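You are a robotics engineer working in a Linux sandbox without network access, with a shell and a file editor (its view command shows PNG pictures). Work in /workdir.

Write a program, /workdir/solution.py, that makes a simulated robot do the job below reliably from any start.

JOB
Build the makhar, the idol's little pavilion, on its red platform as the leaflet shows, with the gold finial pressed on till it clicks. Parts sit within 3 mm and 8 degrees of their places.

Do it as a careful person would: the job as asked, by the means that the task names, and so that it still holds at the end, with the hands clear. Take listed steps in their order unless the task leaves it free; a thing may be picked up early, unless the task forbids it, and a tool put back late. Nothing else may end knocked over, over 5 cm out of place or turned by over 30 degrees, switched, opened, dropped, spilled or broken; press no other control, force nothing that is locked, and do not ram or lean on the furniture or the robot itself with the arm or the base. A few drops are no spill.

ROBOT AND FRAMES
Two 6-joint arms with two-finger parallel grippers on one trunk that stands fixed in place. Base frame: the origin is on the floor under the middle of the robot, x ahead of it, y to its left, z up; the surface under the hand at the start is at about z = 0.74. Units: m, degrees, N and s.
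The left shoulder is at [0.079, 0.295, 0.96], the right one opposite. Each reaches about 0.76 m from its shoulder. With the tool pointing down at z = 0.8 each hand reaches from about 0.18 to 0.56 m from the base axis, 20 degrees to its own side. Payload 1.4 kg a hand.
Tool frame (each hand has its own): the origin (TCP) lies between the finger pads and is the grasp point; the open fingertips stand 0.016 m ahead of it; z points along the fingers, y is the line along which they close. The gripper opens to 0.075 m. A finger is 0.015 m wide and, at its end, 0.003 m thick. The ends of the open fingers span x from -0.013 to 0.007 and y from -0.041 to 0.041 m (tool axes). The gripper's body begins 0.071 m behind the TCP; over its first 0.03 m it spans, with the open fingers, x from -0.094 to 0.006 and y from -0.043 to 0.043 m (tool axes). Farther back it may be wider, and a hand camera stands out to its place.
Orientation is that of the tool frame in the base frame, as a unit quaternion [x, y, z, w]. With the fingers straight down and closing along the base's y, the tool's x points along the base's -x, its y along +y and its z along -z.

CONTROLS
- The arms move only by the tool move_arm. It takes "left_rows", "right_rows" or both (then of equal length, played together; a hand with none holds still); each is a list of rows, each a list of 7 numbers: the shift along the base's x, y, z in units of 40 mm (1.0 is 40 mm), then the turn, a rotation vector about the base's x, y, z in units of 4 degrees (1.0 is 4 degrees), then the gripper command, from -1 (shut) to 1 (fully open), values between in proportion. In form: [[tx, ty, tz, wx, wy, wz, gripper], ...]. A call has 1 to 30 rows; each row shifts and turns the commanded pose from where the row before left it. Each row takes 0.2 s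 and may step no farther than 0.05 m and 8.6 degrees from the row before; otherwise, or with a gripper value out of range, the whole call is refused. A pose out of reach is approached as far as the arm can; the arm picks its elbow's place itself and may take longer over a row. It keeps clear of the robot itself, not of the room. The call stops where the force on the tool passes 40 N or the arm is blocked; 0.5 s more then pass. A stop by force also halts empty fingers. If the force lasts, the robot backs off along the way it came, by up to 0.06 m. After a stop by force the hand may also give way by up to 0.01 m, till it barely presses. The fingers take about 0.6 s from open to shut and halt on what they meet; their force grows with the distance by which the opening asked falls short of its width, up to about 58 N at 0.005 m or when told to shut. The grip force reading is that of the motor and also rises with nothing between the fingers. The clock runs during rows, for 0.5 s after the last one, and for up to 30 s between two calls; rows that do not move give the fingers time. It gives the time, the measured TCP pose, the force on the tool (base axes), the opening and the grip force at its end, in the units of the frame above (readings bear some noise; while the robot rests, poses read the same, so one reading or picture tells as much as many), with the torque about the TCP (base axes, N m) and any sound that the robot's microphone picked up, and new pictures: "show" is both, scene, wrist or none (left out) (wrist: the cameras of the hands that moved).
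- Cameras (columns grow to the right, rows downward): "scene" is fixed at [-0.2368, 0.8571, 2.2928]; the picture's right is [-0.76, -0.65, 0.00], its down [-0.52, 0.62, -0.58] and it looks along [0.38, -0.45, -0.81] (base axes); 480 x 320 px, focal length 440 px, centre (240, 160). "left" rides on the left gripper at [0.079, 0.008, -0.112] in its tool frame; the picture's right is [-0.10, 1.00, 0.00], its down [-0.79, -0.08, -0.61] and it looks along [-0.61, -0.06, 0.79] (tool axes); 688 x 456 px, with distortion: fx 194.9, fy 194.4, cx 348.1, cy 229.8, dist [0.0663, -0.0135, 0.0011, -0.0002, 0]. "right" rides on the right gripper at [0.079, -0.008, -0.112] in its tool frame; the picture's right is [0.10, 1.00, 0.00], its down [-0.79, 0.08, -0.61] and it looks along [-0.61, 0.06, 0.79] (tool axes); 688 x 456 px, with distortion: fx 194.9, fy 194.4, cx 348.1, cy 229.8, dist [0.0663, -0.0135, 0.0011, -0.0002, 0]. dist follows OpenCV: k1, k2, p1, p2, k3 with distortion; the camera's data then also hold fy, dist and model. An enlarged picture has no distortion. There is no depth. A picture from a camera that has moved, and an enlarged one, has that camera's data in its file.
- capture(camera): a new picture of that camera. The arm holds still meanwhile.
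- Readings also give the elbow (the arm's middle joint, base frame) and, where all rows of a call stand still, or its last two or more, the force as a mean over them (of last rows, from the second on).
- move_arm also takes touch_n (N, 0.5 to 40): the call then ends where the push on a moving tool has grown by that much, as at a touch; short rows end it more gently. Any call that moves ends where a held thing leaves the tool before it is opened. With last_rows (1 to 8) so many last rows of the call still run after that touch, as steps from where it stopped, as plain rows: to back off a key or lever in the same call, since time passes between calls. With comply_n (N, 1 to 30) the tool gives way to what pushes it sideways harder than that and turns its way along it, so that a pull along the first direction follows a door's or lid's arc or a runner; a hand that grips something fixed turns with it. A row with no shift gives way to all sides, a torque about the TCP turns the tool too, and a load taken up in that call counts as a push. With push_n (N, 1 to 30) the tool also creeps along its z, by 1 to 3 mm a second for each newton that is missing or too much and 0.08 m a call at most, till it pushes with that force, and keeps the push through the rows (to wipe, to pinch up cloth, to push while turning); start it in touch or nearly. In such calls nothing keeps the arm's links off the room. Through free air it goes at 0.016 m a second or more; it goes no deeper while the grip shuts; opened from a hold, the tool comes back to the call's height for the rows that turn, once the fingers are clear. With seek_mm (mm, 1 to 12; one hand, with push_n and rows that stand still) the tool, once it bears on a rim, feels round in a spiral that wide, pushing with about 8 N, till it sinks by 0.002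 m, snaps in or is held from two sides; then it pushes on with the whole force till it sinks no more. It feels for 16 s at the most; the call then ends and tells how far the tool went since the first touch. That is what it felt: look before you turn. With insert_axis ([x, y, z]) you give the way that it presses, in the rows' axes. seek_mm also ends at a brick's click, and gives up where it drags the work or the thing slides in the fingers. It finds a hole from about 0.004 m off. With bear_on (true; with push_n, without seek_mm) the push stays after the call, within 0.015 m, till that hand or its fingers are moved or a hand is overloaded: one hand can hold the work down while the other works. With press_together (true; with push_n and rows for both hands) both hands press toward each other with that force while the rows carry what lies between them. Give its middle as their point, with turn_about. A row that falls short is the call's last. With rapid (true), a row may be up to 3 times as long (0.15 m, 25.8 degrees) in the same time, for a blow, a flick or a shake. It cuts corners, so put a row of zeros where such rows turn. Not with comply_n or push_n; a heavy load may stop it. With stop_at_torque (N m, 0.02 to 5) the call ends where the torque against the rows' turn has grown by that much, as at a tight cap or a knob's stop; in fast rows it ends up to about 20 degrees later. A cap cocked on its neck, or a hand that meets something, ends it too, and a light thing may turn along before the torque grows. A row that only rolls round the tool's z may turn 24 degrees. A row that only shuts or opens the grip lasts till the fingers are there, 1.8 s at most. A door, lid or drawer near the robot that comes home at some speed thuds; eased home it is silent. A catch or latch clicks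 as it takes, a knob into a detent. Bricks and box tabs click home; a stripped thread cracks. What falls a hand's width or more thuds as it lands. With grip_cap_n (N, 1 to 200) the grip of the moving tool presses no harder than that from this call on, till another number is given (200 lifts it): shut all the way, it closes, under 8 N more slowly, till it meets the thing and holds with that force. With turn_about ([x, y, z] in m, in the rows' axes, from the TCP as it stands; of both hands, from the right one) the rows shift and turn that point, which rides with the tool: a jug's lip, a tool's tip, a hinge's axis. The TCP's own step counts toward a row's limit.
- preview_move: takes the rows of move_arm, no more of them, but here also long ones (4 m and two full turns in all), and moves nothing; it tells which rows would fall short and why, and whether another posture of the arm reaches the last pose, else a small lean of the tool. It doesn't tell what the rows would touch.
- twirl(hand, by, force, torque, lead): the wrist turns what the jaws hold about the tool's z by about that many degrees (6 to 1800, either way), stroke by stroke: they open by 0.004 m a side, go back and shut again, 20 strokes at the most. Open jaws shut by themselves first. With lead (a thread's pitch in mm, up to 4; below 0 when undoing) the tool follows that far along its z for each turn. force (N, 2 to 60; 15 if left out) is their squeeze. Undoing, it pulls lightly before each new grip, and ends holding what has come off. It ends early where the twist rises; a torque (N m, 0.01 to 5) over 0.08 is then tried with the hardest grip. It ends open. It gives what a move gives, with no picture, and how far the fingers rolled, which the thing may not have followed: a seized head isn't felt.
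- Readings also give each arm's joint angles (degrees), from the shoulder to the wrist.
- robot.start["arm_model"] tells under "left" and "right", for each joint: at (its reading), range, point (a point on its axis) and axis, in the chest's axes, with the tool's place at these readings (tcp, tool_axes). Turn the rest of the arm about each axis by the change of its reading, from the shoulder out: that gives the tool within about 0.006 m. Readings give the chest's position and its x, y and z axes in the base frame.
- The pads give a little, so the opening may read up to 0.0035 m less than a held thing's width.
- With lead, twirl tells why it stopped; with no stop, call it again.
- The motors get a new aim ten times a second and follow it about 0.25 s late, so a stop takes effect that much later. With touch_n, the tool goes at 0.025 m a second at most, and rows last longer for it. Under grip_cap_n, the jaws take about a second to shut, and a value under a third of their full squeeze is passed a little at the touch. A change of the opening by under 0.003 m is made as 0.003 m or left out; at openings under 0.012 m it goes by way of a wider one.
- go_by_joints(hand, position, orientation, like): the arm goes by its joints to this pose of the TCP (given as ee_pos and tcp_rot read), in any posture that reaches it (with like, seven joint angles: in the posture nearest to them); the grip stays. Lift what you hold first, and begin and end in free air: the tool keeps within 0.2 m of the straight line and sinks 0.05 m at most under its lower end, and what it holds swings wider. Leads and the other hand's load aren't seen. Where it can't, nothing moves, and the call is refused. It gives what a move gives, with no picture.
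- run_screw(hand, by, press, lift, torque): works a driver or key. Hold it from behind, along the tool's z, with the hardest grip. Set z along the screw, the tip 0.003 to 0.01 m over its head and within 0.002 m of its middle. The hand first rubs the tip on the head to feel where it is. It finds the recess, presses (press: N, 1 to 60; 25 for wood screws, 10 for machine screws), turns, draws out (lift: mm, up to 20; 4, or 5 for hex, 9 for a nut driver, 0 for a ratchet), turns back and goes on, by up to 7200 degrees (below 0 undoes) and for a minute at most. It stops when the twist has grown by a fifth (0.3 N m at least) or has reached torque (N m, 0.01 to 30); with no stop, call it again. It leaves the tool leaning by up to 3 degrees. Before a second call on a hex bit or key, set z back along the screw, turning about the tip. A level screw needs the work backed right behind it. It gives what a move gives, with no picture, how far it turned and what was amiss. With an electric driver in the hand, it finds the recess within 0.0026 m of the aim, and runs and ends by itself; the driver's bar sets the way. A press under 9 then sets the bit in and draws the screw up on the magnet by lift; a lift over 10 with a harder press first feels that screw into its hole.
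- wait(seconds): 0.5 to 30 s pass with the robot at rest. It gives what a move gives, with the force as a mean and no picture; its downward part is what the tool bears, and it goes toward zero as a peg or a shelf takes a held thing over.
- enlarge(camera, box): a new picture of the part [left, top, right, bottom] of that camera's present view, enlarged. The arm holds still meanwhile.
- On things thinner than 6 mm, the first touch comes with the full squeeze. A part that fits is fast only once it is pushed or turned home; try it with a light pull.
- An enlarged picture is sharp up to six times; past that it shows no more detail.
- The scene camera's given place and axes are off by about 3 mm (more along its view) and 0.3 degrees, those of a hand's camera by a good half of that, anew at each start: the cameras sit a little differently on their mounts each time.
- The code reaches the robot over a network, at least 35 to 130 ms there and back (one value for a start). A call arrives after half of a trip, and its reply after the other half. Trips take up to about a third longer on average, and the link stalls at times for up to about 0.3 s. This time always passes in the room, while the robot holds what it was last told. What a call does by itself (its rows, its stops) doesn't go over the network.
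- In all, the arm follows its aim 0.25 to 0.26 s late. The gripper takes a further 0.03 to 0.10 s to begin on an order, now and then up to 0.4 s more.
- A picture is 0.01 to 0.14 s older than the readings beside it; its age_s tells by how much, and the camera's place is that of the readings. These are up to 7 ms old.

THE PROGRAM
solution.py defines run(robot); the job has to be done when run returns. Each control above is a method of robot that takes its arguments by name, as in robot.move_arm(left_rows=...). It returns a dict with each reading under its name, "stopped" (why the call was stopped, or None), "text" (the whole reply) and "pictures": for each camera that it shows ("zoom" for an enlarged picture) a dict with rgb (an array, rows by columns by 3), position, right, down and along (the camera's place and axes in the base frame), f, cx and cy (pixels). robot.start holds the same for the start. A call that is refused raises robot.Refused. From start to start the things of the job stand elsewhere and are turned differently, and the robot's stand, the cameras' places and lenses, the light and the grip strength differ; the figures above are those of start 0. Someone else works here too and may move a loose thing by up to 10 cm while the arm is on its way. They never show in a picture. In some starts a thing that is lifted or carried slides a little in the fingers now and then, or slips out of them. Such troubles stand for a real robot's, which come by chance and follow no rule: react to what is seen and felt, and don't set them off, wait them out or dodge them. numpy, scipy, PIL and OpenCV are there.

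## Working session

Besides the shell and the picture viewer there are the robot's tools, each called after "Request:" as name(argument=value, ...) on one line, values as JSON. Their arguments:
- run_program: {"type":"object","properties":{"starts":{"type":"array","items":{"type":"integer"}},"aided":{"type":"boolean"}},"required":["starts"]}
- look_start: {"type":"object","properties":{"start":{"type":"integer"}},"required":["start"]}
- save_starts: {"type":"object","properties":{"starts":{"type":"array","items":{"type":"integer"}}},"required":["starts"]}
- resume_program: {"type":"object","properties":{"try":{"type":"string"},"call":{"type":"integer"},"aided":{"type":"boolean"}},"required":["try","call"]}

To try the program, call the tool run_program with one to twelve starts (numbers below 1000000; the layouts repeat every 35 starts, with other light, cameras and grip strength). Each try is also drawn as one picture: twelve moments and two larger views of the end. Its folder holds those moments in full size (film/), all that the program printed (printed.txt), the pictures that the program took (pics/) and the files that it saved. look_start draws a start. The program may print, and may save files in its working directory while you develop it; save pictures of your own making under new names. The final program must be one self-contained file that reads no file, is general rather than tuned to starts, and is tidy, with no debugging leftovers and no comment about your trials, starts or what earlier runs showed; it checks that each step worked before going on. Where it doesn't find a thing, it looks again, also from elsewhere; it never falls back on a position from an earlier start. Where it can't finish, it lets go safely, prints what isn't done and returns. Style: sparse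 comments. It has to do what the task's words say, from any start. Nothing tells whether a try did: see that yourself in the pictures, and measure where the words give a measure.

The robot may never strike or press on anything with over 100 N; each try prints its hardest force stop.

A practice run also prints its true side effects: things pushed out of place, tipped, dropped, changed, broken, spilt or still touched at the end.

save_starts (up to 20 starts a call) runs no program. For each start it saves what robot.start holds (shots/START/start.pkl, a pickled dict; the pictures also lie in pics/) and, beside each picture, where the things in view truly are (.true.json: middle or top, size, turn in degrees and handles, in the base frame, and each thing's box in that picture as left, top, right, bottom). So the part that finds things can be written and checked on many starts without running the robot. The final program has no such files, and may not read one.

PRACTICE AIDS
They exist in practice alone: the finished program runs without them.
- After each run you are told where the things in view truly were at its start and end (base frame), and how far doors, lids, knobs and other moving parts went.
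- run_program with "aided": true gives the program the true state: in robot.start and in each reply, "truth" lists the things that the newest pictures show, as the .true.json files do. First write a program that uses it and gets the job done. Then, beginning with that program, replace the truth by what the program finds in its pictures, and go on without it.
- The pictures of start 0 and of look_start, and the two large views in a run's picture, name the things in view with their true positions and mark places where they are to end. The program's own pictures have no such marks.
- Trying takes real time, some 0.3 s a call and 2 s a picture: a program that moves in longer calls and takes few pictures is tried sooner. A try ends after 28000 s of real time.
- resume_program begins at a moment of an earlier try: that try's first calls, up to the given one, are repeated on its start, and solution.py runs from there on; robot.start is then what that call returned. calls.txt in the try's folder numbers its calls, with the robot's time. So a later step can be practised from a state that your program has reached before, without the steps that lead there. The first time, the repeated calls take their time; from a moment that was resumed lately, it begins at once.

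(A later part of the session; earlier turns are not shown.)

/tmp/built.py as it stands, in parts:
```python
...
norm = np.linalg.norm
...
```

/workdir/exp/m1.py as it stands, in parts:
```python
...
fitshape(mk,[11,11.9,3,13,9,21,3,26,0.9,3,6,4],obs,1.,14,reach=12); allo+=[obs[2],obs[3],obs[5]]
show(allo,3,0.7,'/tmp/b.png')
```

Request:
run_program(starts=[429,436,475,445,421,415,423,426,432,438,442,447])

```text
start 429: the program ran to its end; ended at 973 s after 1027 calls; force stops 0; side effects: none; picture: runs/062_start429/film.png
truly, at the start (base frame, m): red platform middle [0.482, 0.07, 0.759], turned 15.0 degrees; yellow seat middle [0.355, 0.246, 0.76], turned 57.0 degrees; green back panel middle [0.533, -0.335, 0.812], turned 0.0 degrees; green railing middle [0.488, -0.125, 0.779], turned -90.0 degrees; green railing middle [0.488, -0.225, 0.779], turned -90.0 degrees; cream pillar middle [0.66, -0.345, 0.859], turned -90.0 degrees; cream pillar middle [0.66, -0.265, 0.859], turned -90.0 degrees; cream pillar middle [0.66, -0.185, 0.859], turned -90.0 degrees; cream pillar middle [0.66, -0.105, 0.859], turned -90.0 degrees; red beam middle [0.384, -0.175, 0.766], turned -90.0 degrees; orange arch middle [0.422, -0.288, 0.765], turned 4.0 degrees; red beam middle [0.438, -0.175, 0.766], turned -90.0 degrees; orange arch middle [0.599, -0.18, 0.783], turned -90.0 degrees; red roof middle [0.593, 0.315, 0.794], turned -90.0 degrees; yellow corner dome middle [0.576, 0.45, 0.768], turned 160.0 degrees; yellow corner dome middle [0.394, 0.472, 0.768], turned 67.0 degrees
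truly, at the end (base frame, m): red platform middle [0.482, 0.07, 0.759], turned 15.0 degrees; yellow seat middle [0.481, 0.074, 0.777], turned 15.0 degrees; green back panel middle [0.468, 0.122, 0.816], turned 15.0 degrees; green railing middle [0.558, 0.09, 0.783], turned -75.0 degrees; green railing middle [0.407, 0.049, 0.783], turned 105.0 degrees; cream pillar middle [0.421, -0.004, 0.857], turned -77.0 degrees; cream pillar middle [0.572, 0.037, 0.857], turned -60.0 degrees; cream pillar middle [0.393, 0.102, 0.857], turned -48.0 degrees; cream pillar middle [0.543, 0.143, 0.857], turned -30.0 degrees; red beam middle [0.558, 0.09, 0.924], turned -75.0 degrees; orange arch middle [0.497, 0.017, 0.915], turned -165.0 degrees; red beam middle [0.407, 0.049, 0.924], turned -75.0 degrees; orange arch middle [0.468, 0.123, 0.915], turned -165.0 degrees; red roof middle [0.481, 0.07, 0.984], turned -165.0 degrees; yellow corner dome middle [0.572, 0.037, 0.964], turned 127.0 degrees; yellow corner dome middle [0.421, -0.004, 0.964], turned 172.0 degrees
Finished: every part is in its place and the finial clicked.

start 436: the program ran to its end; ended at 1225 s after 1148 calls; force stops 0; side effects: none; picture: runs/062_start436/film.png
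truly, at the start (base frame, m): red platform middle [0.465, 0.125, 0.759], turned -14.0 degrees; yellow seat middle [0.393, 0.296, 0.761], turned 80.0 degrees; green back panel middle [0.533, -0.285, 0.812], turned 0.0 degrees; green railing middle [0.488, -0.075, 0.779], turned -90.0 degrees; green railing middle [0.488, -0.175, 0.779], turned -90.0 degrees; cream pillar middle [0.66, -0.295, 0.859], turned -90.0 degrees; cream pillar middle [0.66, -0.215, 0.859], turned -90.0 degrees; cream pillar middle [0.66, -0.135, 0.859], turned -90.0 degrees; cream pillar middle [0.66, -0.055, 0.859], turned -90.0 degrees; red beam middle [0.384, -0.125, 0.766], turned -90.0 degrees; orange arch middle [0.543, -0.13, 0.783], turned -90.0 degrees; red beam middle [0.438, -0.125, 0.766], turned -90.0 degrees; orange arch middle [0.599, -0.13, 0.783], turned -90.0 degrees; red roof middle [0.593, 0.365, 0.794], turned -90.0 degrees; yellow corner dome middle [0.432, 0.608, 0.756], turned 18.0 degrees; yellow corner dome middle [0.569, 0.598, 0.756], turned 158.0 degrees
truly, at the end (base frame, m): red platform middle [0.465, 0.125, 0.759], turned -14.0 degrees; yellow seat middle [0.466, 0.129, 0.777], turned 76.0 degrees; green back panel middle [0.479, 0.179, 0.816], turned 166.0 degrees; green railing middle [0.541, 0.107, 0.783], turned -104.0 degrees; green railing middle [0.389, 0.144, 0.783], turned -104.0 degrees; cream pillar middle [0.554, 0.16, 0.857], turned -29.0 degrees; cream pillar middle [0.403, 0.197, 0.857], turned -44.0 degrees; cream pillar middle [0.528, 0.053, 0.857], turned -71.0 degrees; cream pillar middle [0.376, 0.091, 0.857], turned -74.0 degrees; red beam middle [0.54, 0.106, 0.924], turned -104.0 degrees; orange arch middle [0.478, 0.178, 0.915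], turned -14.0 degrees; red beam middle [0.389, 0.144, 0.924], turned -104.0 degrees; orange arch middle [0.452, 0.072, 0.915], turned 166.0 degrees; red roof middle [0.464, 0.125, 0.984], turned 166.0 degrees; yellow corner dome middle [0.376, 0.091, 0.964], turned -58.0 degrees; yellow corner dome middle [0.554, 0.16, 0.964], turned 108.0 degrees
Finished: every part is in its place and the finial clicked.

start 475: the program ran to its end; ended at 1219 s after 1206 calls; force stops 0; side effects: none; picture: runs/062_start475/film.png
truly, at the start (base frame, m): red platform middle [0.558, 0.109, 0.759], turned -95.0 degrees; yellow seat middle [0.403, 0.29, 0.761], turned -90.0 degrees; green back panel middle [0.512, -0.282, 0.812], turned -1.0 degrees; green railing middle [0.469, -0.072, 0.779], turned -91.0 degrees; green railing middle [0.468, -0.172, 0.779], turned -91.0 degrees; cream pillar middle [0.639, -0.294, 0.859], turned -91.0 degrees; cream pillar middle [0.64, -0.214, 0.859], turned -91.0 degrees; cream pillar middle [0.64, -0.134, 0.859], turned -91.0 degrees; cream pillar middle [0.641, -0.054, 0.859], turned -91.0 degrees; red beam middle [0.364, -0.121, 0.766], turned -91.0 degrees; orange arch middle [0.523, -0.128, 0.783], turned -91.0 degrees; red beam middle [0.418, -0.122, 0.766], turned -91.0 degrees; orange arch middle [0.727, -0.208, 0.766], turned -78.0 degrees; red roof middle [0.593, 0.365, 0.794], turned -90.0 degrees; yellow corner dome middle [0.38, 0.583, 0.756], turned -61.0 degrees; yellow corner dome middle [0.386, 0.514, 0.768], turned 129.0 degrees
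truly, at the end (base frame, m): red platform middle [0.528, 0.09, 0.759], turned -94.0 degrees; yellow seat middle [0.533, 0.09, 0.777], turned -94.0 degrees; green back panel middle [0.583, 0.086, 0.816], turned 86.0 degrees; green railing middle [0.534, 0.168, 0.783], turned -4.0 degrees; green railing middle [0.522, 0.012, 0.783], turned -4.0 degrees; cream pillar middle [0.577, 0.008, 0.857], turned -64.0 degrees; cream pillar middle [0.467, 0.016, 0.857], turned -65.0 degrees; cream pillar middle [0.478, 0.172, 0.857], turned -64.0 degrees; cream pillar middle [0.588, 0.164, 0.857], turned -79.0 degrees; red beam middle [0.533, 0.168, 0.924], turned -4.0 degrees; orange arch middle [0.582, 0.086, 0.915], turned 86.0 degrees; red beam middle [0.522, 0.012, 0.924], turned -4.0 degrees; orange arch middle [0.473, 0.094, 0.915], turned -94.0 degrees; red roof middle [0.528, 0.091, 0.984], turned -94.0 degrees; yellow corner dome middle [0.588, 0.164, 0.964], turned -99.0 degrees; yellow corner dome middle [0.467, 0.017, 0.964], turned -141.0 degrees
Finished: every part is in its place and the finial clicked.

start 445: the program ran to its end; ended at 1037 s after 1020 calls; force stops 0; side effects: none; picture: runs/062_start445/film.png
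truly, at the start (base frame, m): red platform middle [0.483, 0.025, 0.759], turned -91.0 degrees; yellow seat middle [0.286, 0.396, 0.756], turned -69.0 degrees; green back panel middle [0.483, -0.385, 0.812], turned 0.0 degrees; green railing middle [0.438, -0.175, 0.779], turned -90.0 degrees; green railing middle [0.438, -0.275, 0.779], turned -90.0 degrees; cream pillar middle [0.61, -0.395, 0.859], turned -90.0 degrees; cream pillar middle [0.61, -0.315, 0.859], turned -90.0 degrees; cream pillar middle [0.61, -0.235, 0.859], turned -90.0 degrees; cream pillar middle [0.61, -0.155, 0.859], turned -90.0 degrees; red beam middle [0.334, -0.225, 0.766], turned -90.0 degrees; orange arch middle [0.493, -0.23, 0.783], turned -90.0 degrees; red beam middle [0.388, -0.225, 0.766], turned -90.0 degrees; orange arch middle [0.549, -0.23, 0.783], turned -90.0 degrees; red roof middle [0.543, 0.265, 0.794], turned -90.0 degrees; yellow corner dome middle [0.372, 0.427, 0.768], turned -117.0 degrees; yellow corner dome middle [0.428, 0.483, 0.752], turned 1.0 degrees
truly, at the end (base frame, m): red platform middle [0.483, 0.025, 0.759], turned -91.0 degrees; yellow seat middle [0.488, 0.024, 0.777], turned -1.0 degrees; green back panel middle [0.538, 0.024, 0.816], turned 89.0 degrees; green railing middle [0.484, 0.102, 0.783], turned -1.0 degrees; green railing middle [0.482, -0.053, 0.783], turned -1.0 degrees; cream pillar middle [0.429, 0.103, 0.857], turned -31.0 degrees; cream pillar middle [0.537, -0.054, 0.857], turned -60.0 degrees; cream pillar middle [0.427, -0.053, 0.857], turned -91.0 degrees; cream pillar middle [0.539, 0.102, 0.857], turned -91.0 degrees; red beam middle [0.484, 0.102, 0.924], turned -1.0 degrees; orange arch middle [0.538, 0.024, 0.915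], turned -91.0 degrees; red beam middle [0.482, -0.054, 0.924], turned 179.0 degrees; orange arch middle [0.428, 0.025, 0.915], turned -91.0 degrees; red roof middle [0.483, 0.024, 0.984], turned -91.0 degrees; yellow corner dome middle [0.429, 0.103, 0.964], turned -169.0 degrees; yellow corner dome middle [0.427, -0.053, 0.964], turned -120.0 degrees
Finished: every part is in its place and the finial clicked.

start 421: the program ran to its end; ended at 1290 s after 1177 calls; force stops 0; side effects: none; picture: runs/062_start421/film.png
truly, at the start (base frame, m): red platform middle [0.545, -0.043, 0.759], turned -90.0 degrees; yellow seat middle [0.309, 0.131, 0.761], turned 59.0 degrees; green back panel middle [0.483, -0.435, 0.812], turned 0.0 degrees; green railing middle [0.438, -0.225, 0.779], turned -90.0 degrees; green railing middle [0.438, -0.325, 0.779], turned -90.0 degrees; cream pillar middle [0.61, -0.445, 0.859], turned -90.0 degrees; cream pillar middle [0.61, -0.365, 0.859], turned -90.0 degrees; cream pillar middle [0.61, -0.285, 0.859], turned -90.0 degrees; cream pillar middle [0.61, -0.205, 0.859], turned -90.0 degrees; red beam middle [0.334, -0.275, 0.766], turned -90.0 degrees; orange arch middle [0.493, -0.28, 0.783], turned -90.0 degrees; red beam middle [0.388, -0.275, 0.766], turned -90.0 degrees; orange arch middle [0.549, -0.28, 0.783], turned -90.0 degrees; red roof middle [0.543, 0.215, 0.794], turned -90.0 degrees; yellow corner dome middle [0.46, 0.452, 0.756], turned -25.0 degrees; yellow corner dome middle [0.297, 0.422, 0.756], turned -63.0 degrees
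truly, at the end (base frame, m): red platform middle [0.512, -0.061, 0.759], turned -89.0 degrees; yellow seat middle [0.517, -0.061, 0.777], turned 1.0 degrees; green back panel middle [0.567, -0.06, 0.816], turned 91.0 degrees; green railing middle [0.51, 0.018, 0.783], turned -179.0 degrees; green railing middle [0.514, -0.139, 0.783], turned 1.0 degrees; cream pillar middle [0.566, 0.018, 0.857], turned -62.0 degrees; cream pillar middle [0.458, -0.14, 0.857], turned -30.0 degrees; cream pillar middle [0.569, -0.138, 0.857], turned -74.0 degrees; cream pillar middle [0.456, 0.016, 0.857], turned -45.0 degrees; red beam middle [0.511, 0.017, 0.924], turned 1.0 degrees; orange arch middle [0.567, -0.06, 0.915], turned -89.0 degrees; red beam middle [0.513, -0.139, 0.924], turned -179.0 degrees; orange arch middle [0.458, -0.062, 0.915], turned -89.0 degrees; red roof middle [0.512, -0.06, 0.984], turned -89.0 degrees; yellow corner dome middle [0.566, 0.018, 0.964], turned -47.0 degrees; yellow corner dome middle [0.456, 0.016, 0.964], turned 100.0 degrees
Finished: every part is in its place and the finial clicked.

start 415: the program ran to its end; ended at 1351 s after 1217 calls; force stops 0; side effects: none; picture: runs/062_start415/film.png
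truly, at the start (base frame, m): red platform middle [0.455, -0.098, 0.759], turned -95.0 degrees; yellow seat middle [0.303, 0.09, 0.761], turned -90.0 degrees; green back panel middle [0.433, -0.485, 0.812], turned 0.0 degrees; green railing middle [0.388, -0.275, 0.779], turned -90.0 degrees; green railing middle [0.388, -0.375, 0.779], turned -90.0 degrees; cream pillar middle [0.56, -0.495, 0.859], turned -90.0 degrees; cream pillar middle [0.56, -0.415, 0.859], turned -90.0 degrees; cream pillar middle [0.56, -0.335, 0.859], turned -90.0 degrees; cream pillar middle [0.56, -0.255, 0.859], turned -90.0 degrees; red beam middle [0.284, -0.325, 0.766], turned -90.0 degrees; orange arch middle [0.443, -0.33, 0.783], turned -90.0 degrees; red beam middle [0.338, -0.325, 0.766], turned -90.0 degrees; orange arch middle [0.499, -0.33, 0.783], turned -90.0 degrees; red roof middle [0.493, 0.165, 0.794], turned -90.0 degrees; yellow corner dome middle [0.219, 0.291, 0.752], turned -91.0 degrees; yellow corner dome middle [0.382, 0.248, 0.768], turned -160.0 degrees
truly, at the end (base frame, m): red platform middle [0.455, -0.098, 0.759], turned -95.0 degrees; yellow seat middle [0.459, -0.098, 0.777], turned 175.0 degrees; green back panel middle [0.509, -0.103, 0.816], turned 85.0 degrees; green railing middle [0.447, -0.176, 0.783], turned 175.0 degrees; green railing middle [0.462, -0.02, 0.783], turned -5.0 degrees; cream pillar middle [0.517, -0.025, 0.857], turned -65.0 degrees; cream pillar middle [0.502, -0.18, 0.857], turned -20.0 degrees; cream pillar middle [0.407, -0.015, 0.857], turned -94.0 degrees; cream pillar middle [0.393, -0.17, 0.857], turned -35.0 degrees; red beam middle [0.448, -0.175, 0.924], turned 175.0 degrees; orange arch middle [0.4, -0.093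, 0.915], turned -95.0 degrees; red beam middle [0.461, -0.02, 0.924], turned 175.0 degrees; orange arch middle [0.509, -0.102, 0.915], turned -95.0 degrees; red roof middle [0.454, -0.098, 0.984], turned -95.0 degrees; yellow corner dome middle [0.406, -0.016, 0.964], turned 23.0 degrees; yellow corner dome middle [0.502, -0.18, 0.964], turned 148.0 degrees
Finished: every part is in its place and the finial clicked.

start 423: the program ran to its end; ended at 1036 s after 1084 calls; force stops 0; side effects: none; picture: runs/062_start423/film.png
truly, at the start (base frame, m): red platform middle [0.507, 0.05, 0.759], turned -94.0 degrees; yellow seat middle [0.32, 0.241, 0.761], turned 140.0 degrees; green back panel middle [0.483, -0.335, 0.812], turned 0.0 degrees; green railing middle [0.438, -0.125, 0.779], turned -90.0 degrees; green railing middle [0.438, -0.225, 0.779], turned -90.0 degrees; cream pillar middle [0.61, -0.345, 0.859], turned -90.0 degrees; cream pillar middle [0.61, -0.265, 0.859], turned -90.0 degrees; cream pillar middle [0.61, -0.185, 0.859], turned -90.0 degrees; cream pillar middle [0.61, -0.105, 0.859], turned -90.0 degrees; red beam middle [0.334, -0.175, 0.766], turned -90.0 degrees; orange arch middle [0.493, -0.18, 0.783], turned -90.0 degrees; red beam middle [0.388, -0.175, 0.766], turned -90.0 degrees; orange arch middle [0.549, -0.18, 0.783], turned -90.0 degrees; red roof middle [0.543, 0.315, 0.794], turned -90.0 degrees; yellow corner dome middle [0.423, 0.523, 0.756], turned -150.0 degrees; yellow corner dome middle [0.37, 0.449, 0.768], turned 33.0 degrees
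truly, at the end (base frame, m): red platform middle [0.507, 0.05, 0.759], turned -94.0 degrees; yellow seat middle [0.511, 0.049, 0.777], turned -94.0 degrees; green back panel middle [0.561, 0.046, 0.816], turned 86.0 degrees; green railing middle [0.512, 0.128, 0.783], turned -4.0 degrees; green railing middle [0.501, -0.028, 0.783], turned 176.0 degrees; cream pillar middle [0.556, -0.032, 0.857], turned -64.0 degrees; cream pillar middle [0.457, 0.132, 0.857], turned -47.0 degrees; cream pillar middle [0.567, 0.124, 0.857], turned -94.0 degrees; cream pillar middle [0.446, -0.024, 0.857], turned -93.0 degrees; red beam middle [0.512, 0.128, 0.924], turned -4.0 degrees; orange arch middle [0.561, 0.046, 0.915], turned -94.0 degrees; red beam middle [0.501, -0.028, 0.924], turned 176.0 degrees; orange arch middle [0.452, 0.054, 0.915], turned -94.0 degrees; red roof middle [0.506, 0.049, 0.984], turned -94.0 degrees; yellow corner dome middle [0.446, -0.024, 0.964], turned 136.0 degrees; yellow corner dome middle [0.556, -0.032, 0.964], turned 75.0 degrees
Finished: every part is in its place and the finial clicked.

start 426: the program ran to its end; ended at 1106 s after 1055 calls; force stops 0; side effects: none; picture: runs/062_start426/film.png
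truly, at the start (base frame, m): red platform middle [0.46, -0.045, 0.759], turned -95.0 degrees; yellow seat middle [0.353, 0.14, 0.761], turned -90.0 degrees; green back panel middle [0.483, -0.435, 0.812], turned 0.0 degrees; green railing middle [0.438, -0.225, 0.779], turned -90.0 degrees; green railing middle [0.438, -0.325, 0.779], turned -90.0 degrees; cream pillar middle [0.61, -0.445, 0.859], turned -90.0 degrees; cream pillar middle [0.61, -0.365, 0.859], turned -90.0 degrees; cream pillar middle [0.61, -0.285, 0.859], turned -90.0 degrees; cream pillar middle [0.61, -0.205, 0.859], turned -90.0 degrees; red beam middle [0.334, -0.275, 0.766], turned -90.0 degrees; orange arch middle [0.493, -0.28, 0.783], turned -90.0 degrees; red beam middle [0.388, -0.275, 0.766], turned -90.0 degrees; orange arch middle [0.549, -0.28, 0.783], turned -90.0 degrees; red roof middle [0.543, 0.215, 0.794], turned -90.0 degrees; yellow corner dome middle [0.539, 0.445, 0.756], turned -44.0 degrees; yellow corner dome middle [0.539, 0.35, 0.768], turned -16.0 degrees
truly, at the end (base frame, m): red platform middle [0.428, -0.061, 0.759], turned -95.0 degrees; yellow seat middle [0.434, -0.061, 0.777], turned 175.0 degrees; green back panel middle [0.483, -0.066, 0.816], turned 85.0 degrees; green railing middle [0.435, 0.017, 0.783], turned 175.0 degrees; green railing middle [0.422, -0.139, 0.783], turned 175.0 degrees; cream pillar middle [0.49, 0.012, 0.857], turned -64.0 degrees; cream pillar middle [0.367, -0.134, 0.857], turned -5.0 degrees; cream pillar middle [0.477, -0.144, 0.857], turned -35.0 degrees; cream pillar middle [0.381, 0.021, 0.857], turned -23.0 degrees; red beam middle [0.422, -0.139, 0.924], turned 175.0 degrees; orange arch middle [0.483, -0.066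, 0.915], turned -95.0 degrees; red beam middle [0.436, 0.017, 0.924], turned 175.0 degrees; orange arch middle [0.374, -0.057, 0.915], turned -95.0 degrees; red roof middle [0.428, -0.061, 0.984], turned -95.0 degrees; yellow corner dome middle [0.49, 0.012, 0.964], turned -86.0 degrees; yellow corner dome middle [0.476, -0.144, 0.964], turned -2.0 degrees
Finished: every part is in its place and the finial clicked.

start 432: the program ran to its end; ended at 1284 s after 1315 calls; force stops 0; side effects: none; picture: runs/062_start432/film.png
truly, at the start (base frame, m): red platform middle [0.47, 0.007, 0.759], turned -81.0 degrees; yellow seat middle [0.403, 0.19, 0.761], turned -90.0 degrees; green back panel middle [0.533, -0.385, 0.812], turned 0.0 degrees; green railing middle [0.488, -0.175, 0.779], turned -90.0 degrees; green railing middle [0.488, -0.275, 0.779], turned -90.0 degrees; cream pillar middle [0.66, -0.395, 0.859], turned -90.0 degrees; cream pillar middle [0.66, -0.315, 0.859], turned -90.0 degrees; cream pillar middle [0.66, -0.235, 0.859], turned -90.0 degrees; cream pillar middle [0.66, -0.155, 0.859], turned -90.0 degrees; red beam middle [0.384, -0.225, 0.766], turned -90.0 degrees; orange arch middle [0.462, -0.34, 0.763], turned -1.0 degrees; red beam middle [0.438, -0.225, 0.766], turned -90.0 degrees; orange arch middle [0.599, -0.23, 0.783], turned -90.0 degrees; red roof middle [0.593, 0.265, 0.794], turned -90.0 degrees; yellow corner dome middle [0.327, 0.376, 0.75], turned -64.0 degrees; yellow corner dome middle [0.462, 0.469, 0.756], turned 17.0 degrees
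truly, at the end (base frame, m): red platform middle [0.47, 0.007, 0.759], turned -81.0 degrees; yellow seat middle [0.475, 0.007, 0.777], turned -81.0 degrees; green back panel middle [0.525, 0.015, 0.816], turned 99.0 degrees; green railing middle [0.458, 0.084, 0.783], turned -171.0 degrees; green railing middle [0.483, -0.071, 0.783], turned 9.0 degrees; cream pillar middle [0.404, 0.075, 0.857], turned -20.0 degrees; cream pillar middle [0.538, -0.061, 0.857], turned -66.0 degrees; cream pillar middle [0.429, -0.079, 0.857], turned -21.0 degrees; cream pillar middle [0.512, 0.093, 0.857], turned -76.0 degrees; red beam middle [0.457, 0.084, 0.924], turned 10.0 degrees; orange arch middle [0.524, 0.016, 0.915], turned 100.0 degrees; red beam middle [0.483, -0.07, 0.924], turned -170.0 degrees; orange arch middle [0.416, -0.002, 0.915], turned -81.0 degrees; red roof middle [0.47, 0.006, 0.984], turned -81.0 degrees; yellow corner dome middle [0.429, -0.079, 0.964], turned -3.0 degrees; yellow corner dome middle [0.512, 0.093, 0.964], turned -55.0 degrees
Finished: every part is in its place and the finial clicked.

start 438: the program ran to its end; ended at 1200 s after 1188 calls; force stops 0; side effects: none; picture: runs/062_start438/film.png
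truly, at the start (base frame, m): red platform middle [0.445, -0.107, 0.759], turned -91.0 degrees; yellow seat middle [0.303, 0.09, 0.761], turned -90.0 degrees; green back panel middle [0.433, -0.485, 0.812], turned 0.0 degrees; green railing middle [0.388, -0.275, 0.779], turned -90.0 degrees; green railing middle [0.388, -0.375, 0.779], turned -90.0 degrees; cream pillar middle [0.56, -0.495, 0.859], turned -90.0 degrees; cream pillar middle [0.56, -0.415, 0.859], turned -90.0 degrees; cream pillar middle [0.56, -0.335, 0.859], turned -90.0 degrees; cream pillar middle [0.56, -0.255, 0.859], turned -90.0 degrees; red beam middle [0.284, -0.325, 0.766], turned -90.0 degrees; orange arch middle [0.443, -0.33, 0.783], turned -90.0 degrees; red beam middle [0.338, -0.325, 0.766], turned -90.0 degrees; orange arch middle [0.499, -0.33, 0.783], turned -90.0 degrees; red roof middle [0.493, 0.165, 0.794], turned -90.0 degrees; yellow corner dome middle [0.273, 0.374, 0.756], turned 147.0 degrees; yellow corner dome middle [0.351, 0.331, 0.768], turned -75.0 degrees
truly, at the end (base frame, m): red platform middle [0.445, -0.107, 0.759], turned -91.0 degrees; yellow seat middle [0.451, -0.107, 0.777], turned -91.0 degrees; green back panel middle [0.5, -0.107, 0.816], turned 89.0 degrees; green railing middle [0.444, -0.184, 0.783], turned 179.0 degrees; green railing middle [0.446, -0.029, 0.783], turned -1.0 degrees; cream pillar middle [0.5, -0.185, 0.857], turned -90.0 degrees; cream pillar middle [0.502, -0.029, 0.857], turned -60.0 degrees; cream pillar middle [0.392, -0.028, 0.857], turned -90.0 degrees; cream pillar middle [0.389, -0.184, 0.857], turned -46.0 degrees; red beam middle [0.445, -0.185, 0.924], turned 179.0 degrees; orange arch middle [0.501, -0.108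, 0.915], turned -91.0 degrees; red beam middle [0.447, -0.028, 0.924], turned -1.0 degrees; orange arch middle [0.391, -0.106, 0.915], turned -91.0 degrees; red roof middle [0.445, -0.106, 0.984], turned -90.0 degrees; yellow corner dome middle [0.392, -0.027, 0.964], turned -157.0 degrees; yellow corner dome middle [0.39, -0.184, 0.964], turned -52.0 degrees
Finished: every part is in its place and the finial clicked.

start 442: the program ran to its end; ended at 1016 s after 1047 calls; force stops 0; side effects: none; picture: runs/062_start442/film.png
truly, at the start (base frame, m): red platform middle [0.49, 0.061, 0.759], turned -89.0 degrees; yellow seat middle [0.353, 0.24, 0.761], turned -90.0 degrees; green back panel middle [0.481, -0.333, 0.812], turned 1.0 degrees; green railing middle [0.433, -0.123, 0.779], turned -89.0 degrees; green railing middle [0.434, -0.223, 0.779], turned -89.0 degrees; cream pillar middle [0.608, -0.341, 0.859], turned -89.0 degrees; cream pillar middle [0.607, -0.261, 0.859], turned -89.0 degrees; cream pillar middle [0.606, -0.181, 0.859], turned -89.0 degrees; cream pillar middle [0.604, -0.101, 0.859], turned -89.0 degrees; red beam middle [0.329, -0.175, 0.766], turned -89.0 degrees; orange arch middle [0.488, -0.178, 0.783], turned -89.0 degrees; red beam middle [0.383, -0.174, 0.766], turned -89.0 degrees; orange arch middle [0.544, -0.177, 0.783], turned -89.0 degrees; red roof middle [0.543, 0.315, 0.794], turned -90.0 degrees; yellow corner dome middle [0.476, 0.537, 0.75], turned 10.0 degrees; yellow corner dome middle [0.27, 0.448, 0.752], turned -96.0 degrees
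truly, at the end (base frame, m): red platform middle [0.49, 0.061, 0.759], turned -90.0 degrees; yellow seat middle [0.495, 0.061, 0.777], turned -180.0 degrees; green back panel middle [0.545, 0.062, 0.816], turned 90.0 degrees; green railing middle [0.49, 0.139, 0.783], turned 0.0 degrees; green railing middle [0.491, -0.017, 0.783], turned -179.0 degrees; cream pillar middle [0.436, -0.018, 0.857], turned -30.0 degrees; cream pillar middle [0.546, -0.017, 0.857], turned -59.0 degrees; cream pillar middle [0.434, 0.138, 0.857], turned -59.0 degrees; cream pillar middle [0.544, 0.139, 0.857], turned -74.0 degrees; red beam middle [0.489, 0.138, 0.924], turned 0.0 degrees; orange arch middle [0.545, 0.061, 0.915], turned -89.0 degrees; red beam middle [0.49, -0.017, 0.924], turned 0.0 degrees; orange arch middle [0.435, 0.06, 0.915], turned -90.0 degrees; red roof middle [0.49, 0.062, 0.984], turned -90.0 degrees; yellow corner dome middle [0.436, -0.018, 0.964], turned -89.0 degrees; yellow corner dome middle [0.434, 0.138, 0.964], turned 0.0 degrees
Finished: every part is in its place and the finial clicked.

start 447: the program ran to its end; ended at 1224 s after 1167 calls; force stops 0; side effects: none; picture: runs/062_start447/film.png
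truly, at the start (base frame, m): red platform middle [0.497, 0.109, 0.759], turned -86.0 degrees; yellow seat middle [0.353, 0.29, 0.761], turned -90.0 degrees; green back panel middle [0.483, -0.285, 0.812], turned 0.0 degrees; green railing middle [0.438, -0.075, 0.779], turned -90.0 degrees; green railing middle [0.438, -0.175, 0.779], turned -90.0 degrees; cream pillar middle [0.61, -0.295, 0.859], turned -90.0 degrees; cream pillar middle [0.61, -0.215, 0.859], turned -90.0 degrees; cream pillar middle [0.61, -0.135, 0.859], turned -90.0 degrees; cream pillar middle [0.61, -0.055, 0.859], turned -90.0 degrees; red beam middle [0.334, -0.125, 0.766], turned -90.0 degrees; orange arch middle [0.493, -0.13, 0.783], turned -90.0 degrees; red beam middle [0.388, -0.125, 0.766], turned -90.0 degrees; orange arch middle [0.549, -0.13, 0.783], turned -90.0 degrees; red roof middle [0.543, 0.365, 0.794], turned -90.0 degrees; yellow corner dome middle [0.511, 0.608, 0.756], turned -179.0 degrees; yellow corner dome middle [0.418, 0.454, 0.768], turned 24.0 degrees
truly, at the end (base frame, m): red platform middle [0.497, 0.109, 0.759], turned -86.0 degrees; yellow seat middle [0.502, 0.109, 0.777], turned -85.0 degrees; green back panel middle [0.552, 0.112, 0.816], turned 94.0 degrees; green railing middle [0.492, 0.186, 0.783], turned 4.0 degrees; green railing middle [0.503, 0.031, 0.783], turned 4.0 degrees; cream pillar middle [0.558, 0.035, 0.857], turned -56.0 degrees; cream pillar middle [0.448, 0.027, 0.857], turned -38.0 degrees; cream pillar middle [0.437, 0.183, 0.857], turned -53.0 degrees; cream pillar middle [0.547, 0.19, 0.857], turned -71.0 degrees; red beam middle [0.493, 0.186, 0.924], turned 4.0 degrees; orange arch middle [0.553, 0.113, 0.915],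 turned -86.0 degrees; red beam middle [0.503, 0.031, 0.924], turned 4.0 degrees; orange arch middle [0.442, 0.105, 0.915], turned -86.0 degrees; red roof middle [0.497, 0.108, 0.984], turned -86.0 degrees; yellow corner dome middle [0.558, 0.034, 0.964], turned 151.0 degrees; yellow corner dome middle [0.448, 0.027, 0.964], turned -26.0 degrees
Finished: every part is in its place and the finial clicked.
```

```bash
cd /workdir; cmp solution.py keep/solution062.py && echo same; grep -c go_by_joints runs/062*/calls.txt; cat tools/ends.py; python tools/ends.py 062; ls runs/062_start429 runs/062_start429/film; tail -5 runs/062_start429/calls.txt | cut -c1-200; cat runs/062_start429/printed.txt
```

```text
same
runs/062_start415/calls.txt:0
runs/062_start421/calls.txt:0
runs/062_start423/calls.txt:0
runs/062_start426/calls.txt:0
runs/062_start429/calls.txt:0
runs/062_start432/calls.txt:0
runs/062_start436/calls.txt:0
runs/062_start438/calls.txt:0
runs/062_start442/calls.txt:0
runs/062_start445/calls.txt:0
runs/062_start447/calls.txt:0
runs/062_start475/calls.txt:0
import sys,glob,cv2,numpy as np
ims=[]
for d in sorted(glob.glob(f'/workdir/runs/{sys.argv[1]}_*')):
    a=cv2.imread(sorted(glob.glob(d+'/film/*'))[-1]); h=cv2.cvtColor(a,cv2.COLOR_BGR2HSV)
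    m=((h[...,0]>4)&(h[...,0]<14)&(h[...,1]>190)&(h[...,2]>130)).astype(np.float32); g=((h[...,0]>45)&(h[...,0]<85)&(h[...,1]>110)).astype(np.float32)
    s=cv2.blur(m,(61,61))*np.sqrt(cv2.blur(g,(61,61))+1e-4); y,x=np.unravel_index(s.argmax(),s.shape)
    y=int(np.clip(y+20,110,290)); x=int(np.clip(x,110,530))
    c=cv2.resize(a[y-110:y+110,x-110:x+110],(330,330),interpolation=cv2.INTER_CUBIC); cv2.putText(c,d.split('_')[-1],(4,16),0,.55,(0,0,255),2); ims.append(c)
ims+=[0*ims[0]]*(-len(ims)%4)
cv2.imwrite('/tmp/a.png',cv2.vconcat([cv2.hconcat(ims[k:k+4]) for k in range(0,len(ims),4)]))
runs/062_start429:
calls.txt
film
film.png
pics
printed.txt
solution.py

runs/062_start429/film:
00_0s.png
01_33s.png
02_72s.png
03_110s.png
04_153s.png
05_224s.png
06_310s.png
07_433s.png
08_604s.png
09_715s.png
10_840s.png
11_973s.png
1023 962.3 s enlarge
1024 962.4 s preview_move
1025 967.0 s move_arm
1026 967.1 s preview_move
1027 973.3 s move_arm
Finished: every part is in its place and the finial clicked.
```

View /tmp/a.png

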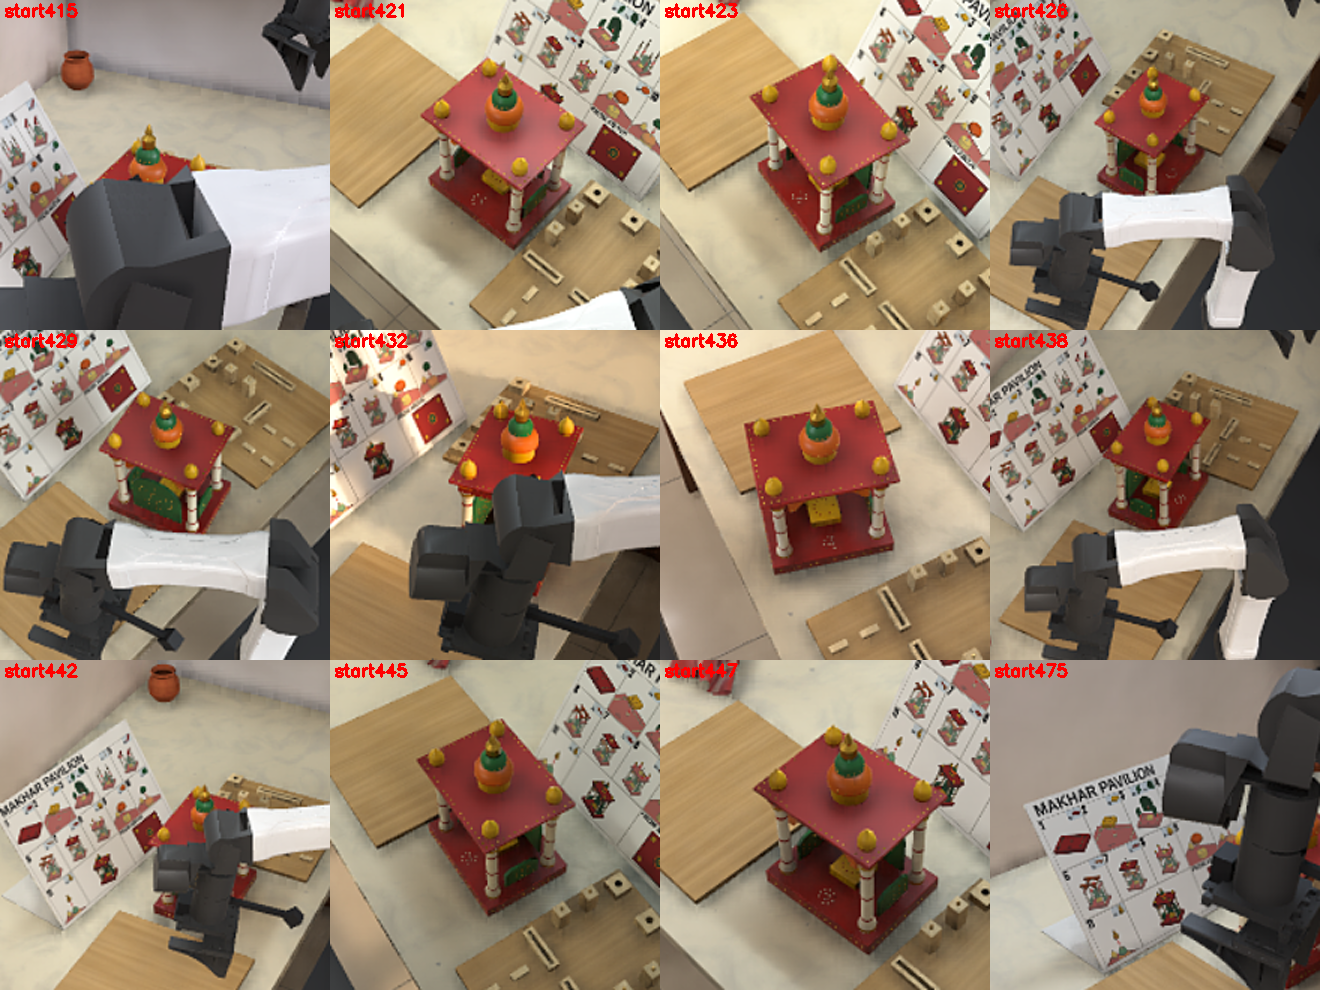

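```bash
cd /workdir && for s in 415 432 442 475; do ls runs/062_start$s/pics | wc -l; ls runs/062_start$s/pics | grep png | tail -3; done; python - <<'E'
import cv2,glob,numpy as np
for s in (415,432,442,475):
    a=cv2.imread(f'/workdir/runs/062_start{s}/film.png'); print(a.shape)
rows=[]
for s in (415,432,442,475):
    a=cv2.imread(f'/workdir/runs/062_start{s}/film.png'); h=a.shape[0]
    b=a[int(h*0.58):]
    b=cv2.resize(b,(1000,int(b.shape[0]*1000/b.shape[1])),interpolation=cv2.INTER_AREA); cv2.putText(b,str(s),(4,40),0,.9,(0,0,255),2); rows.append(b)
cv2.imwrite('/tmp/b.png',cv2.vconcat(rows))
E
```

```text
928
986_zoom.png
998_zoom.png
999_zoom.png
1132
994_zoom.png
995_zoom.png
996_zoom.png
838
996_zoom.png
998_zoom.png
999_zoom.png
972
996_zoom.png
997_zoom.png
998_zoom.png
(1000, 1280, 3)
(1000, 1280, 3)
(1000, 1280, 3)
(1000, 1280, 3)
```

View /tmp/b.png

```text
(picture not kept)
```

```bash
cd /workdir && grep -n "STEPS" -A14 src/plans.py | head -50; ls tools exp | tr '\n' ' '
```

```text
5:STEPS = [("seat", [PEG_AT], DECK, 0, 10), ("railing", [(-78, 0), (78, 0)], DECK - 12, 90, 12), ("back panel", [(0, 55)], DECK - 12, 0, 12),
6-         ("pillar", POSTS, DECK, 0, 16.8), ("beam", [(-78, 0), (78, 0)], 178, 90, 45), ("arch", [(0, 55), (0, -55)], 190, 0, 33),
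7-         ("roof", [(0, 0)], 202, 0, 21), ("corner dome", POSTS, 208, 0, 15), ("orange dome", [(0, 0)], 228, 0, 58),
8-         ("green dome", [(0, 0)], 252, 0, 34), ("finial", [(0, 0)], 274, 0, 12)]
9-
10-
11-class Goal:
12-    def __init__(self, name, at, z, yaw, depth):
13-        self.name, self.local, self.depth = name, pose(np.r_[at, z] * MM, yaw=rad(yaw)), depth * MM
14-        self.part, self.slack = None, 0.7 if name in ("railing", "back panel") else 1.0
15-        self.clear = self.depth + 0.01 * (name == "arch")  # an arch's apron gets between the beams before the pins get into it
16-        self.proud = 0.004 * (name == "finial")  # so far it may stand above its place until it is pressed
17-
18-
19-class Planner:
exp: __pycache__ air_off.py cp.py devrun.py draw.py elbow_stat.py ev.py fit1.py fit2.py fit3.py fit4.py fit5.py fitjaw.py fitshape.py jointoff.py kept.py lay0.pkl lay10.pkl lay12.pkl lay15.pkl lay19.pkl lay20.pkl lay25.pkl lay31.pkl lay32.pkl lay5.pkl lay6.pkl lay9.pkl m1.py m2.py m3.py mover_off.py nudge_off.py odd_looks.py odd_speed.py old panel_off.py plan_off.py pnp.py probe.py rect.py refind.py replay.py replay1.py replay2.py ring_off.py servo1.py servo2.py servo3.py servo4.py servo5.py servo6.py sheet.py shelf_check.py shelf_contact.py shelf_gap.py shelf_plans.py shelf_starts.py sim2.py simple.py sol_creep.py sol_creep2.py sol_creep3.py sol_dev.py sol_drop.py sol_peek.py sol_res.py sol_room.py stretch_stats.py survey_off.py tilt_check.py tourlib.py tow2.py tow_off.py  tools: build.py ed.py ends.py ev.sh ins.py lint.py log.sh mont.py show.py show2.py steps.py sum.py top0.py 
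```

```bash
cd /workdir && python - <<'E'
import cv2,glob,numpy as np,os
rows=[]
for s in (415,432,442,475):
    fs=sorted(glob.glob(f'/workdir/runs/062_start{s}/pics/*.png'),key=lambda f:int(os.path.basename(f).split('_')[0]))[-14:]
    sc=[]
    for f in fs:
        a=cv2.imread(f); h=cv2.cvtColor(a,cv2.COLOR_BGR2HSV)
        o=((h[...,0]>5)&(h[...,0]<15)&(h[...,1]>150)).mean(); y=((h[...,0]>17)&(h[...,0]<32)&(h[...,1]>150)).mean()
        sc.append(o+y)
    pick=[fs[k] for k in sorted(np.argsort(sc)[-3:])]
    ims=[]
    for f in pick:
        a=cv2.resize(cv2.imread(f),(440,292),interpolation=cv2.INTER_AREA)[::-1,::-1].copy(); cv2.putText(a,f"{s} {os.path.basename(f)[:-9]}",(4,18),0,.6,(255,0,0),2); ims.append(a)
    rows.append(cv2.hconcat(ims))
cv2.imwrite('/tmp/b.png',cv2.vconcat(rows))
E
cat > /tmp/m.py <<'E'
import numpy as np
# true end poses from the reply to run 062: platform, seat, panel, 2 railings, 4 pillars, beam, arch, beam, arch, roof, 2 corner domes
D={429:"482 70 15;481 74 15;468 122 15;558 90 -75;407 49 105;421 -4 0;572 37 0;393 102 0;543 143 0;558 90 -75;497 17 -165;407 49 -75;468 123 -165;481 70 -165;572 37 0;421 -4 0",
436:"465 125 -14;466 129 76;479 179 166;541 107 -104;389 144 -104;554 160 0;403 197 0;528 53 0;376 91 0;540 106 -104;478 178 -14;389 144 -104;452 72 166;464 125 166;376 91 0;554 160 0",
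475:"528 90 -94;533 90 -94;583 86 86;534 168 -4;522 12 -4;577 8 0;467 16 0;478 172 0;588 164 0;533 168 -4;582 86 86;522 12 -4;473 94 -94;528 91 -94;588 164 0;467 17 0",
445:"483 25 -91;488 24 -1;538 24 89;484 102 -1;482 -53 -1;429 103 0;537 -54 0;427 -53 0;539 102 0;484 102 -1;538 24 -91;482 -54 179;428 25 -91;483 24 -91;429 103 0;427 -53 0",
421:"512 -61 -89;517 -61 1;567 -60 91;510 18 -179;514 -139 1;566 18 0;458 -140 0;569 -138 0;456 16 0;511 17 1;567 -60 -89;513 -139 -179;458 -62 -89;512 -60 -89;566 18 0;456 16 0",
415:"455 -98 -95;459 -98 175;509 -103 85;447 -176 175;462 -20 -5;517 -25 0;502 -180 0;407 -15 0;393 -170 0;448 -175 175;400 -93 -95;461 -20 175;509 -102 -95;454 -98 -95;406 -16 0;502 -180 0",
423:"507 50 -94;511 49 -94;561 46 86;512 128 -4;501 -28 176;556 -32 0;457 132 0;567 124 0;446 -24 0;512 128 -4;561 46 -94;501 -28 176;452 54 -94;506 49 -94;446 -24 0;556 -32 0",
426:"428 -61 -95;434 -61 175;483 -66 85;435 17 175;422 -139 175;490 12 0;367 -134 0;477 -144 0;381 21 0;422 -139 175;483 -66 -95;436 17 175;374 -57 -95;428 -61 -95;490 12 0;476 -144 0",
432:"470 7 -81;475 7 -81;525 15 99;458 84 -171;483 -71 9;404 75 0;538 -61 0;429 -79 0;512 93 0;457 84 10;524 16 100;483 -70 -170;416 -2 -81;470 6 -81;429 -79 0;512 93 0",
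438:"445 -107 -91;451 -107 -91;500 -107 89;444 -184 179;446 -29 -1;500 -185 0;502 -29 0;392 -28 0;389 -184 0;445 -185 179;501 -108 -91;447 -28 -1;391 -106 -91;445 -106 -90;392 -27 0;390 -184 0",
442:"490 61 -90;495 61 -180;545 62 90;490 139 0;491 -17 -179;436 -18 0;546 -17 0;434 138 0;544 139 0;489 138 0;545 61 -89;490 -17 0;435 60 -90;490 62 -90;436 -18 0;434 138 0",
447:"497 109 -86;502 109 -85;552 112 94;492 186 4;503 31 4;558 35 0;448 27 0;437 183 0;547 190 0;493 186 4;553 113 -86;503 31 4;442 105 -86;497 108 -86;558 34 0;448 27 0"}
P=[(a,b) for a in(-78,78) for b in(-55,55)];S=[(-78,0),(78,0)];A=[(0,55),(0,-55)]
G=[[(0,5)],[(0,55)],S,S,P,P,P,P,S,A,S,A,[(0,0)],P,P];rnd={4,5,6,7,13,14}
for s,t in D.items():
    v=np.array([r.split() for r in t.split(';')],float);c,sn=np.cos(np.radians(v[0,2])),np.sin(np.radians(v[0,2]))
    L=(v[1:,:2]-v[0,:2])@np.array([[c,-sn],[sn,c]])
    e=[np.linalg.norm(np.array(g)-l,axis=1).min() for g,l in zip(G,L)]
    a=[abs((v[k+1,2]-v[0,2]+45)%90-45) for k in range(15) if k not in rnd]
    print(s,"worst %.1f mm, %.0f deg"%(max(e),max(a)))
E
python /tmp/m.py; grep -n "PEG_AT" src/shapes.py | head -2
```

```text
429 worst 1.2 mm, 0 deg
436 worst 1.0 mm, 0 deg
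475 worst 1.2 mm, 0 deg
445 worst 1.1 mm, 0 deg
421 worst 1.2 mm, 0 deg
415 worst 1.2 mm, 0 deg
423 worst 1.4 mm, 0 deg
426 worst 1.2 mm, 0 deg
432 worst 1.5 mm, 1 deg
438 worst 1.7 mm, 1 deg
442 worst 1.4 mm, 1 deg
447 worst 1.7 mm, 1 deg
158:DECK, PEG_AT = 28, (0, 5)
167:    return s.block(np.vstack([box(5, 5, (DECK, DECK + 7), PEG_AT), box(3.2, 3.2, [DECK + 10], PEG_AT)]), WOOD).done()
```

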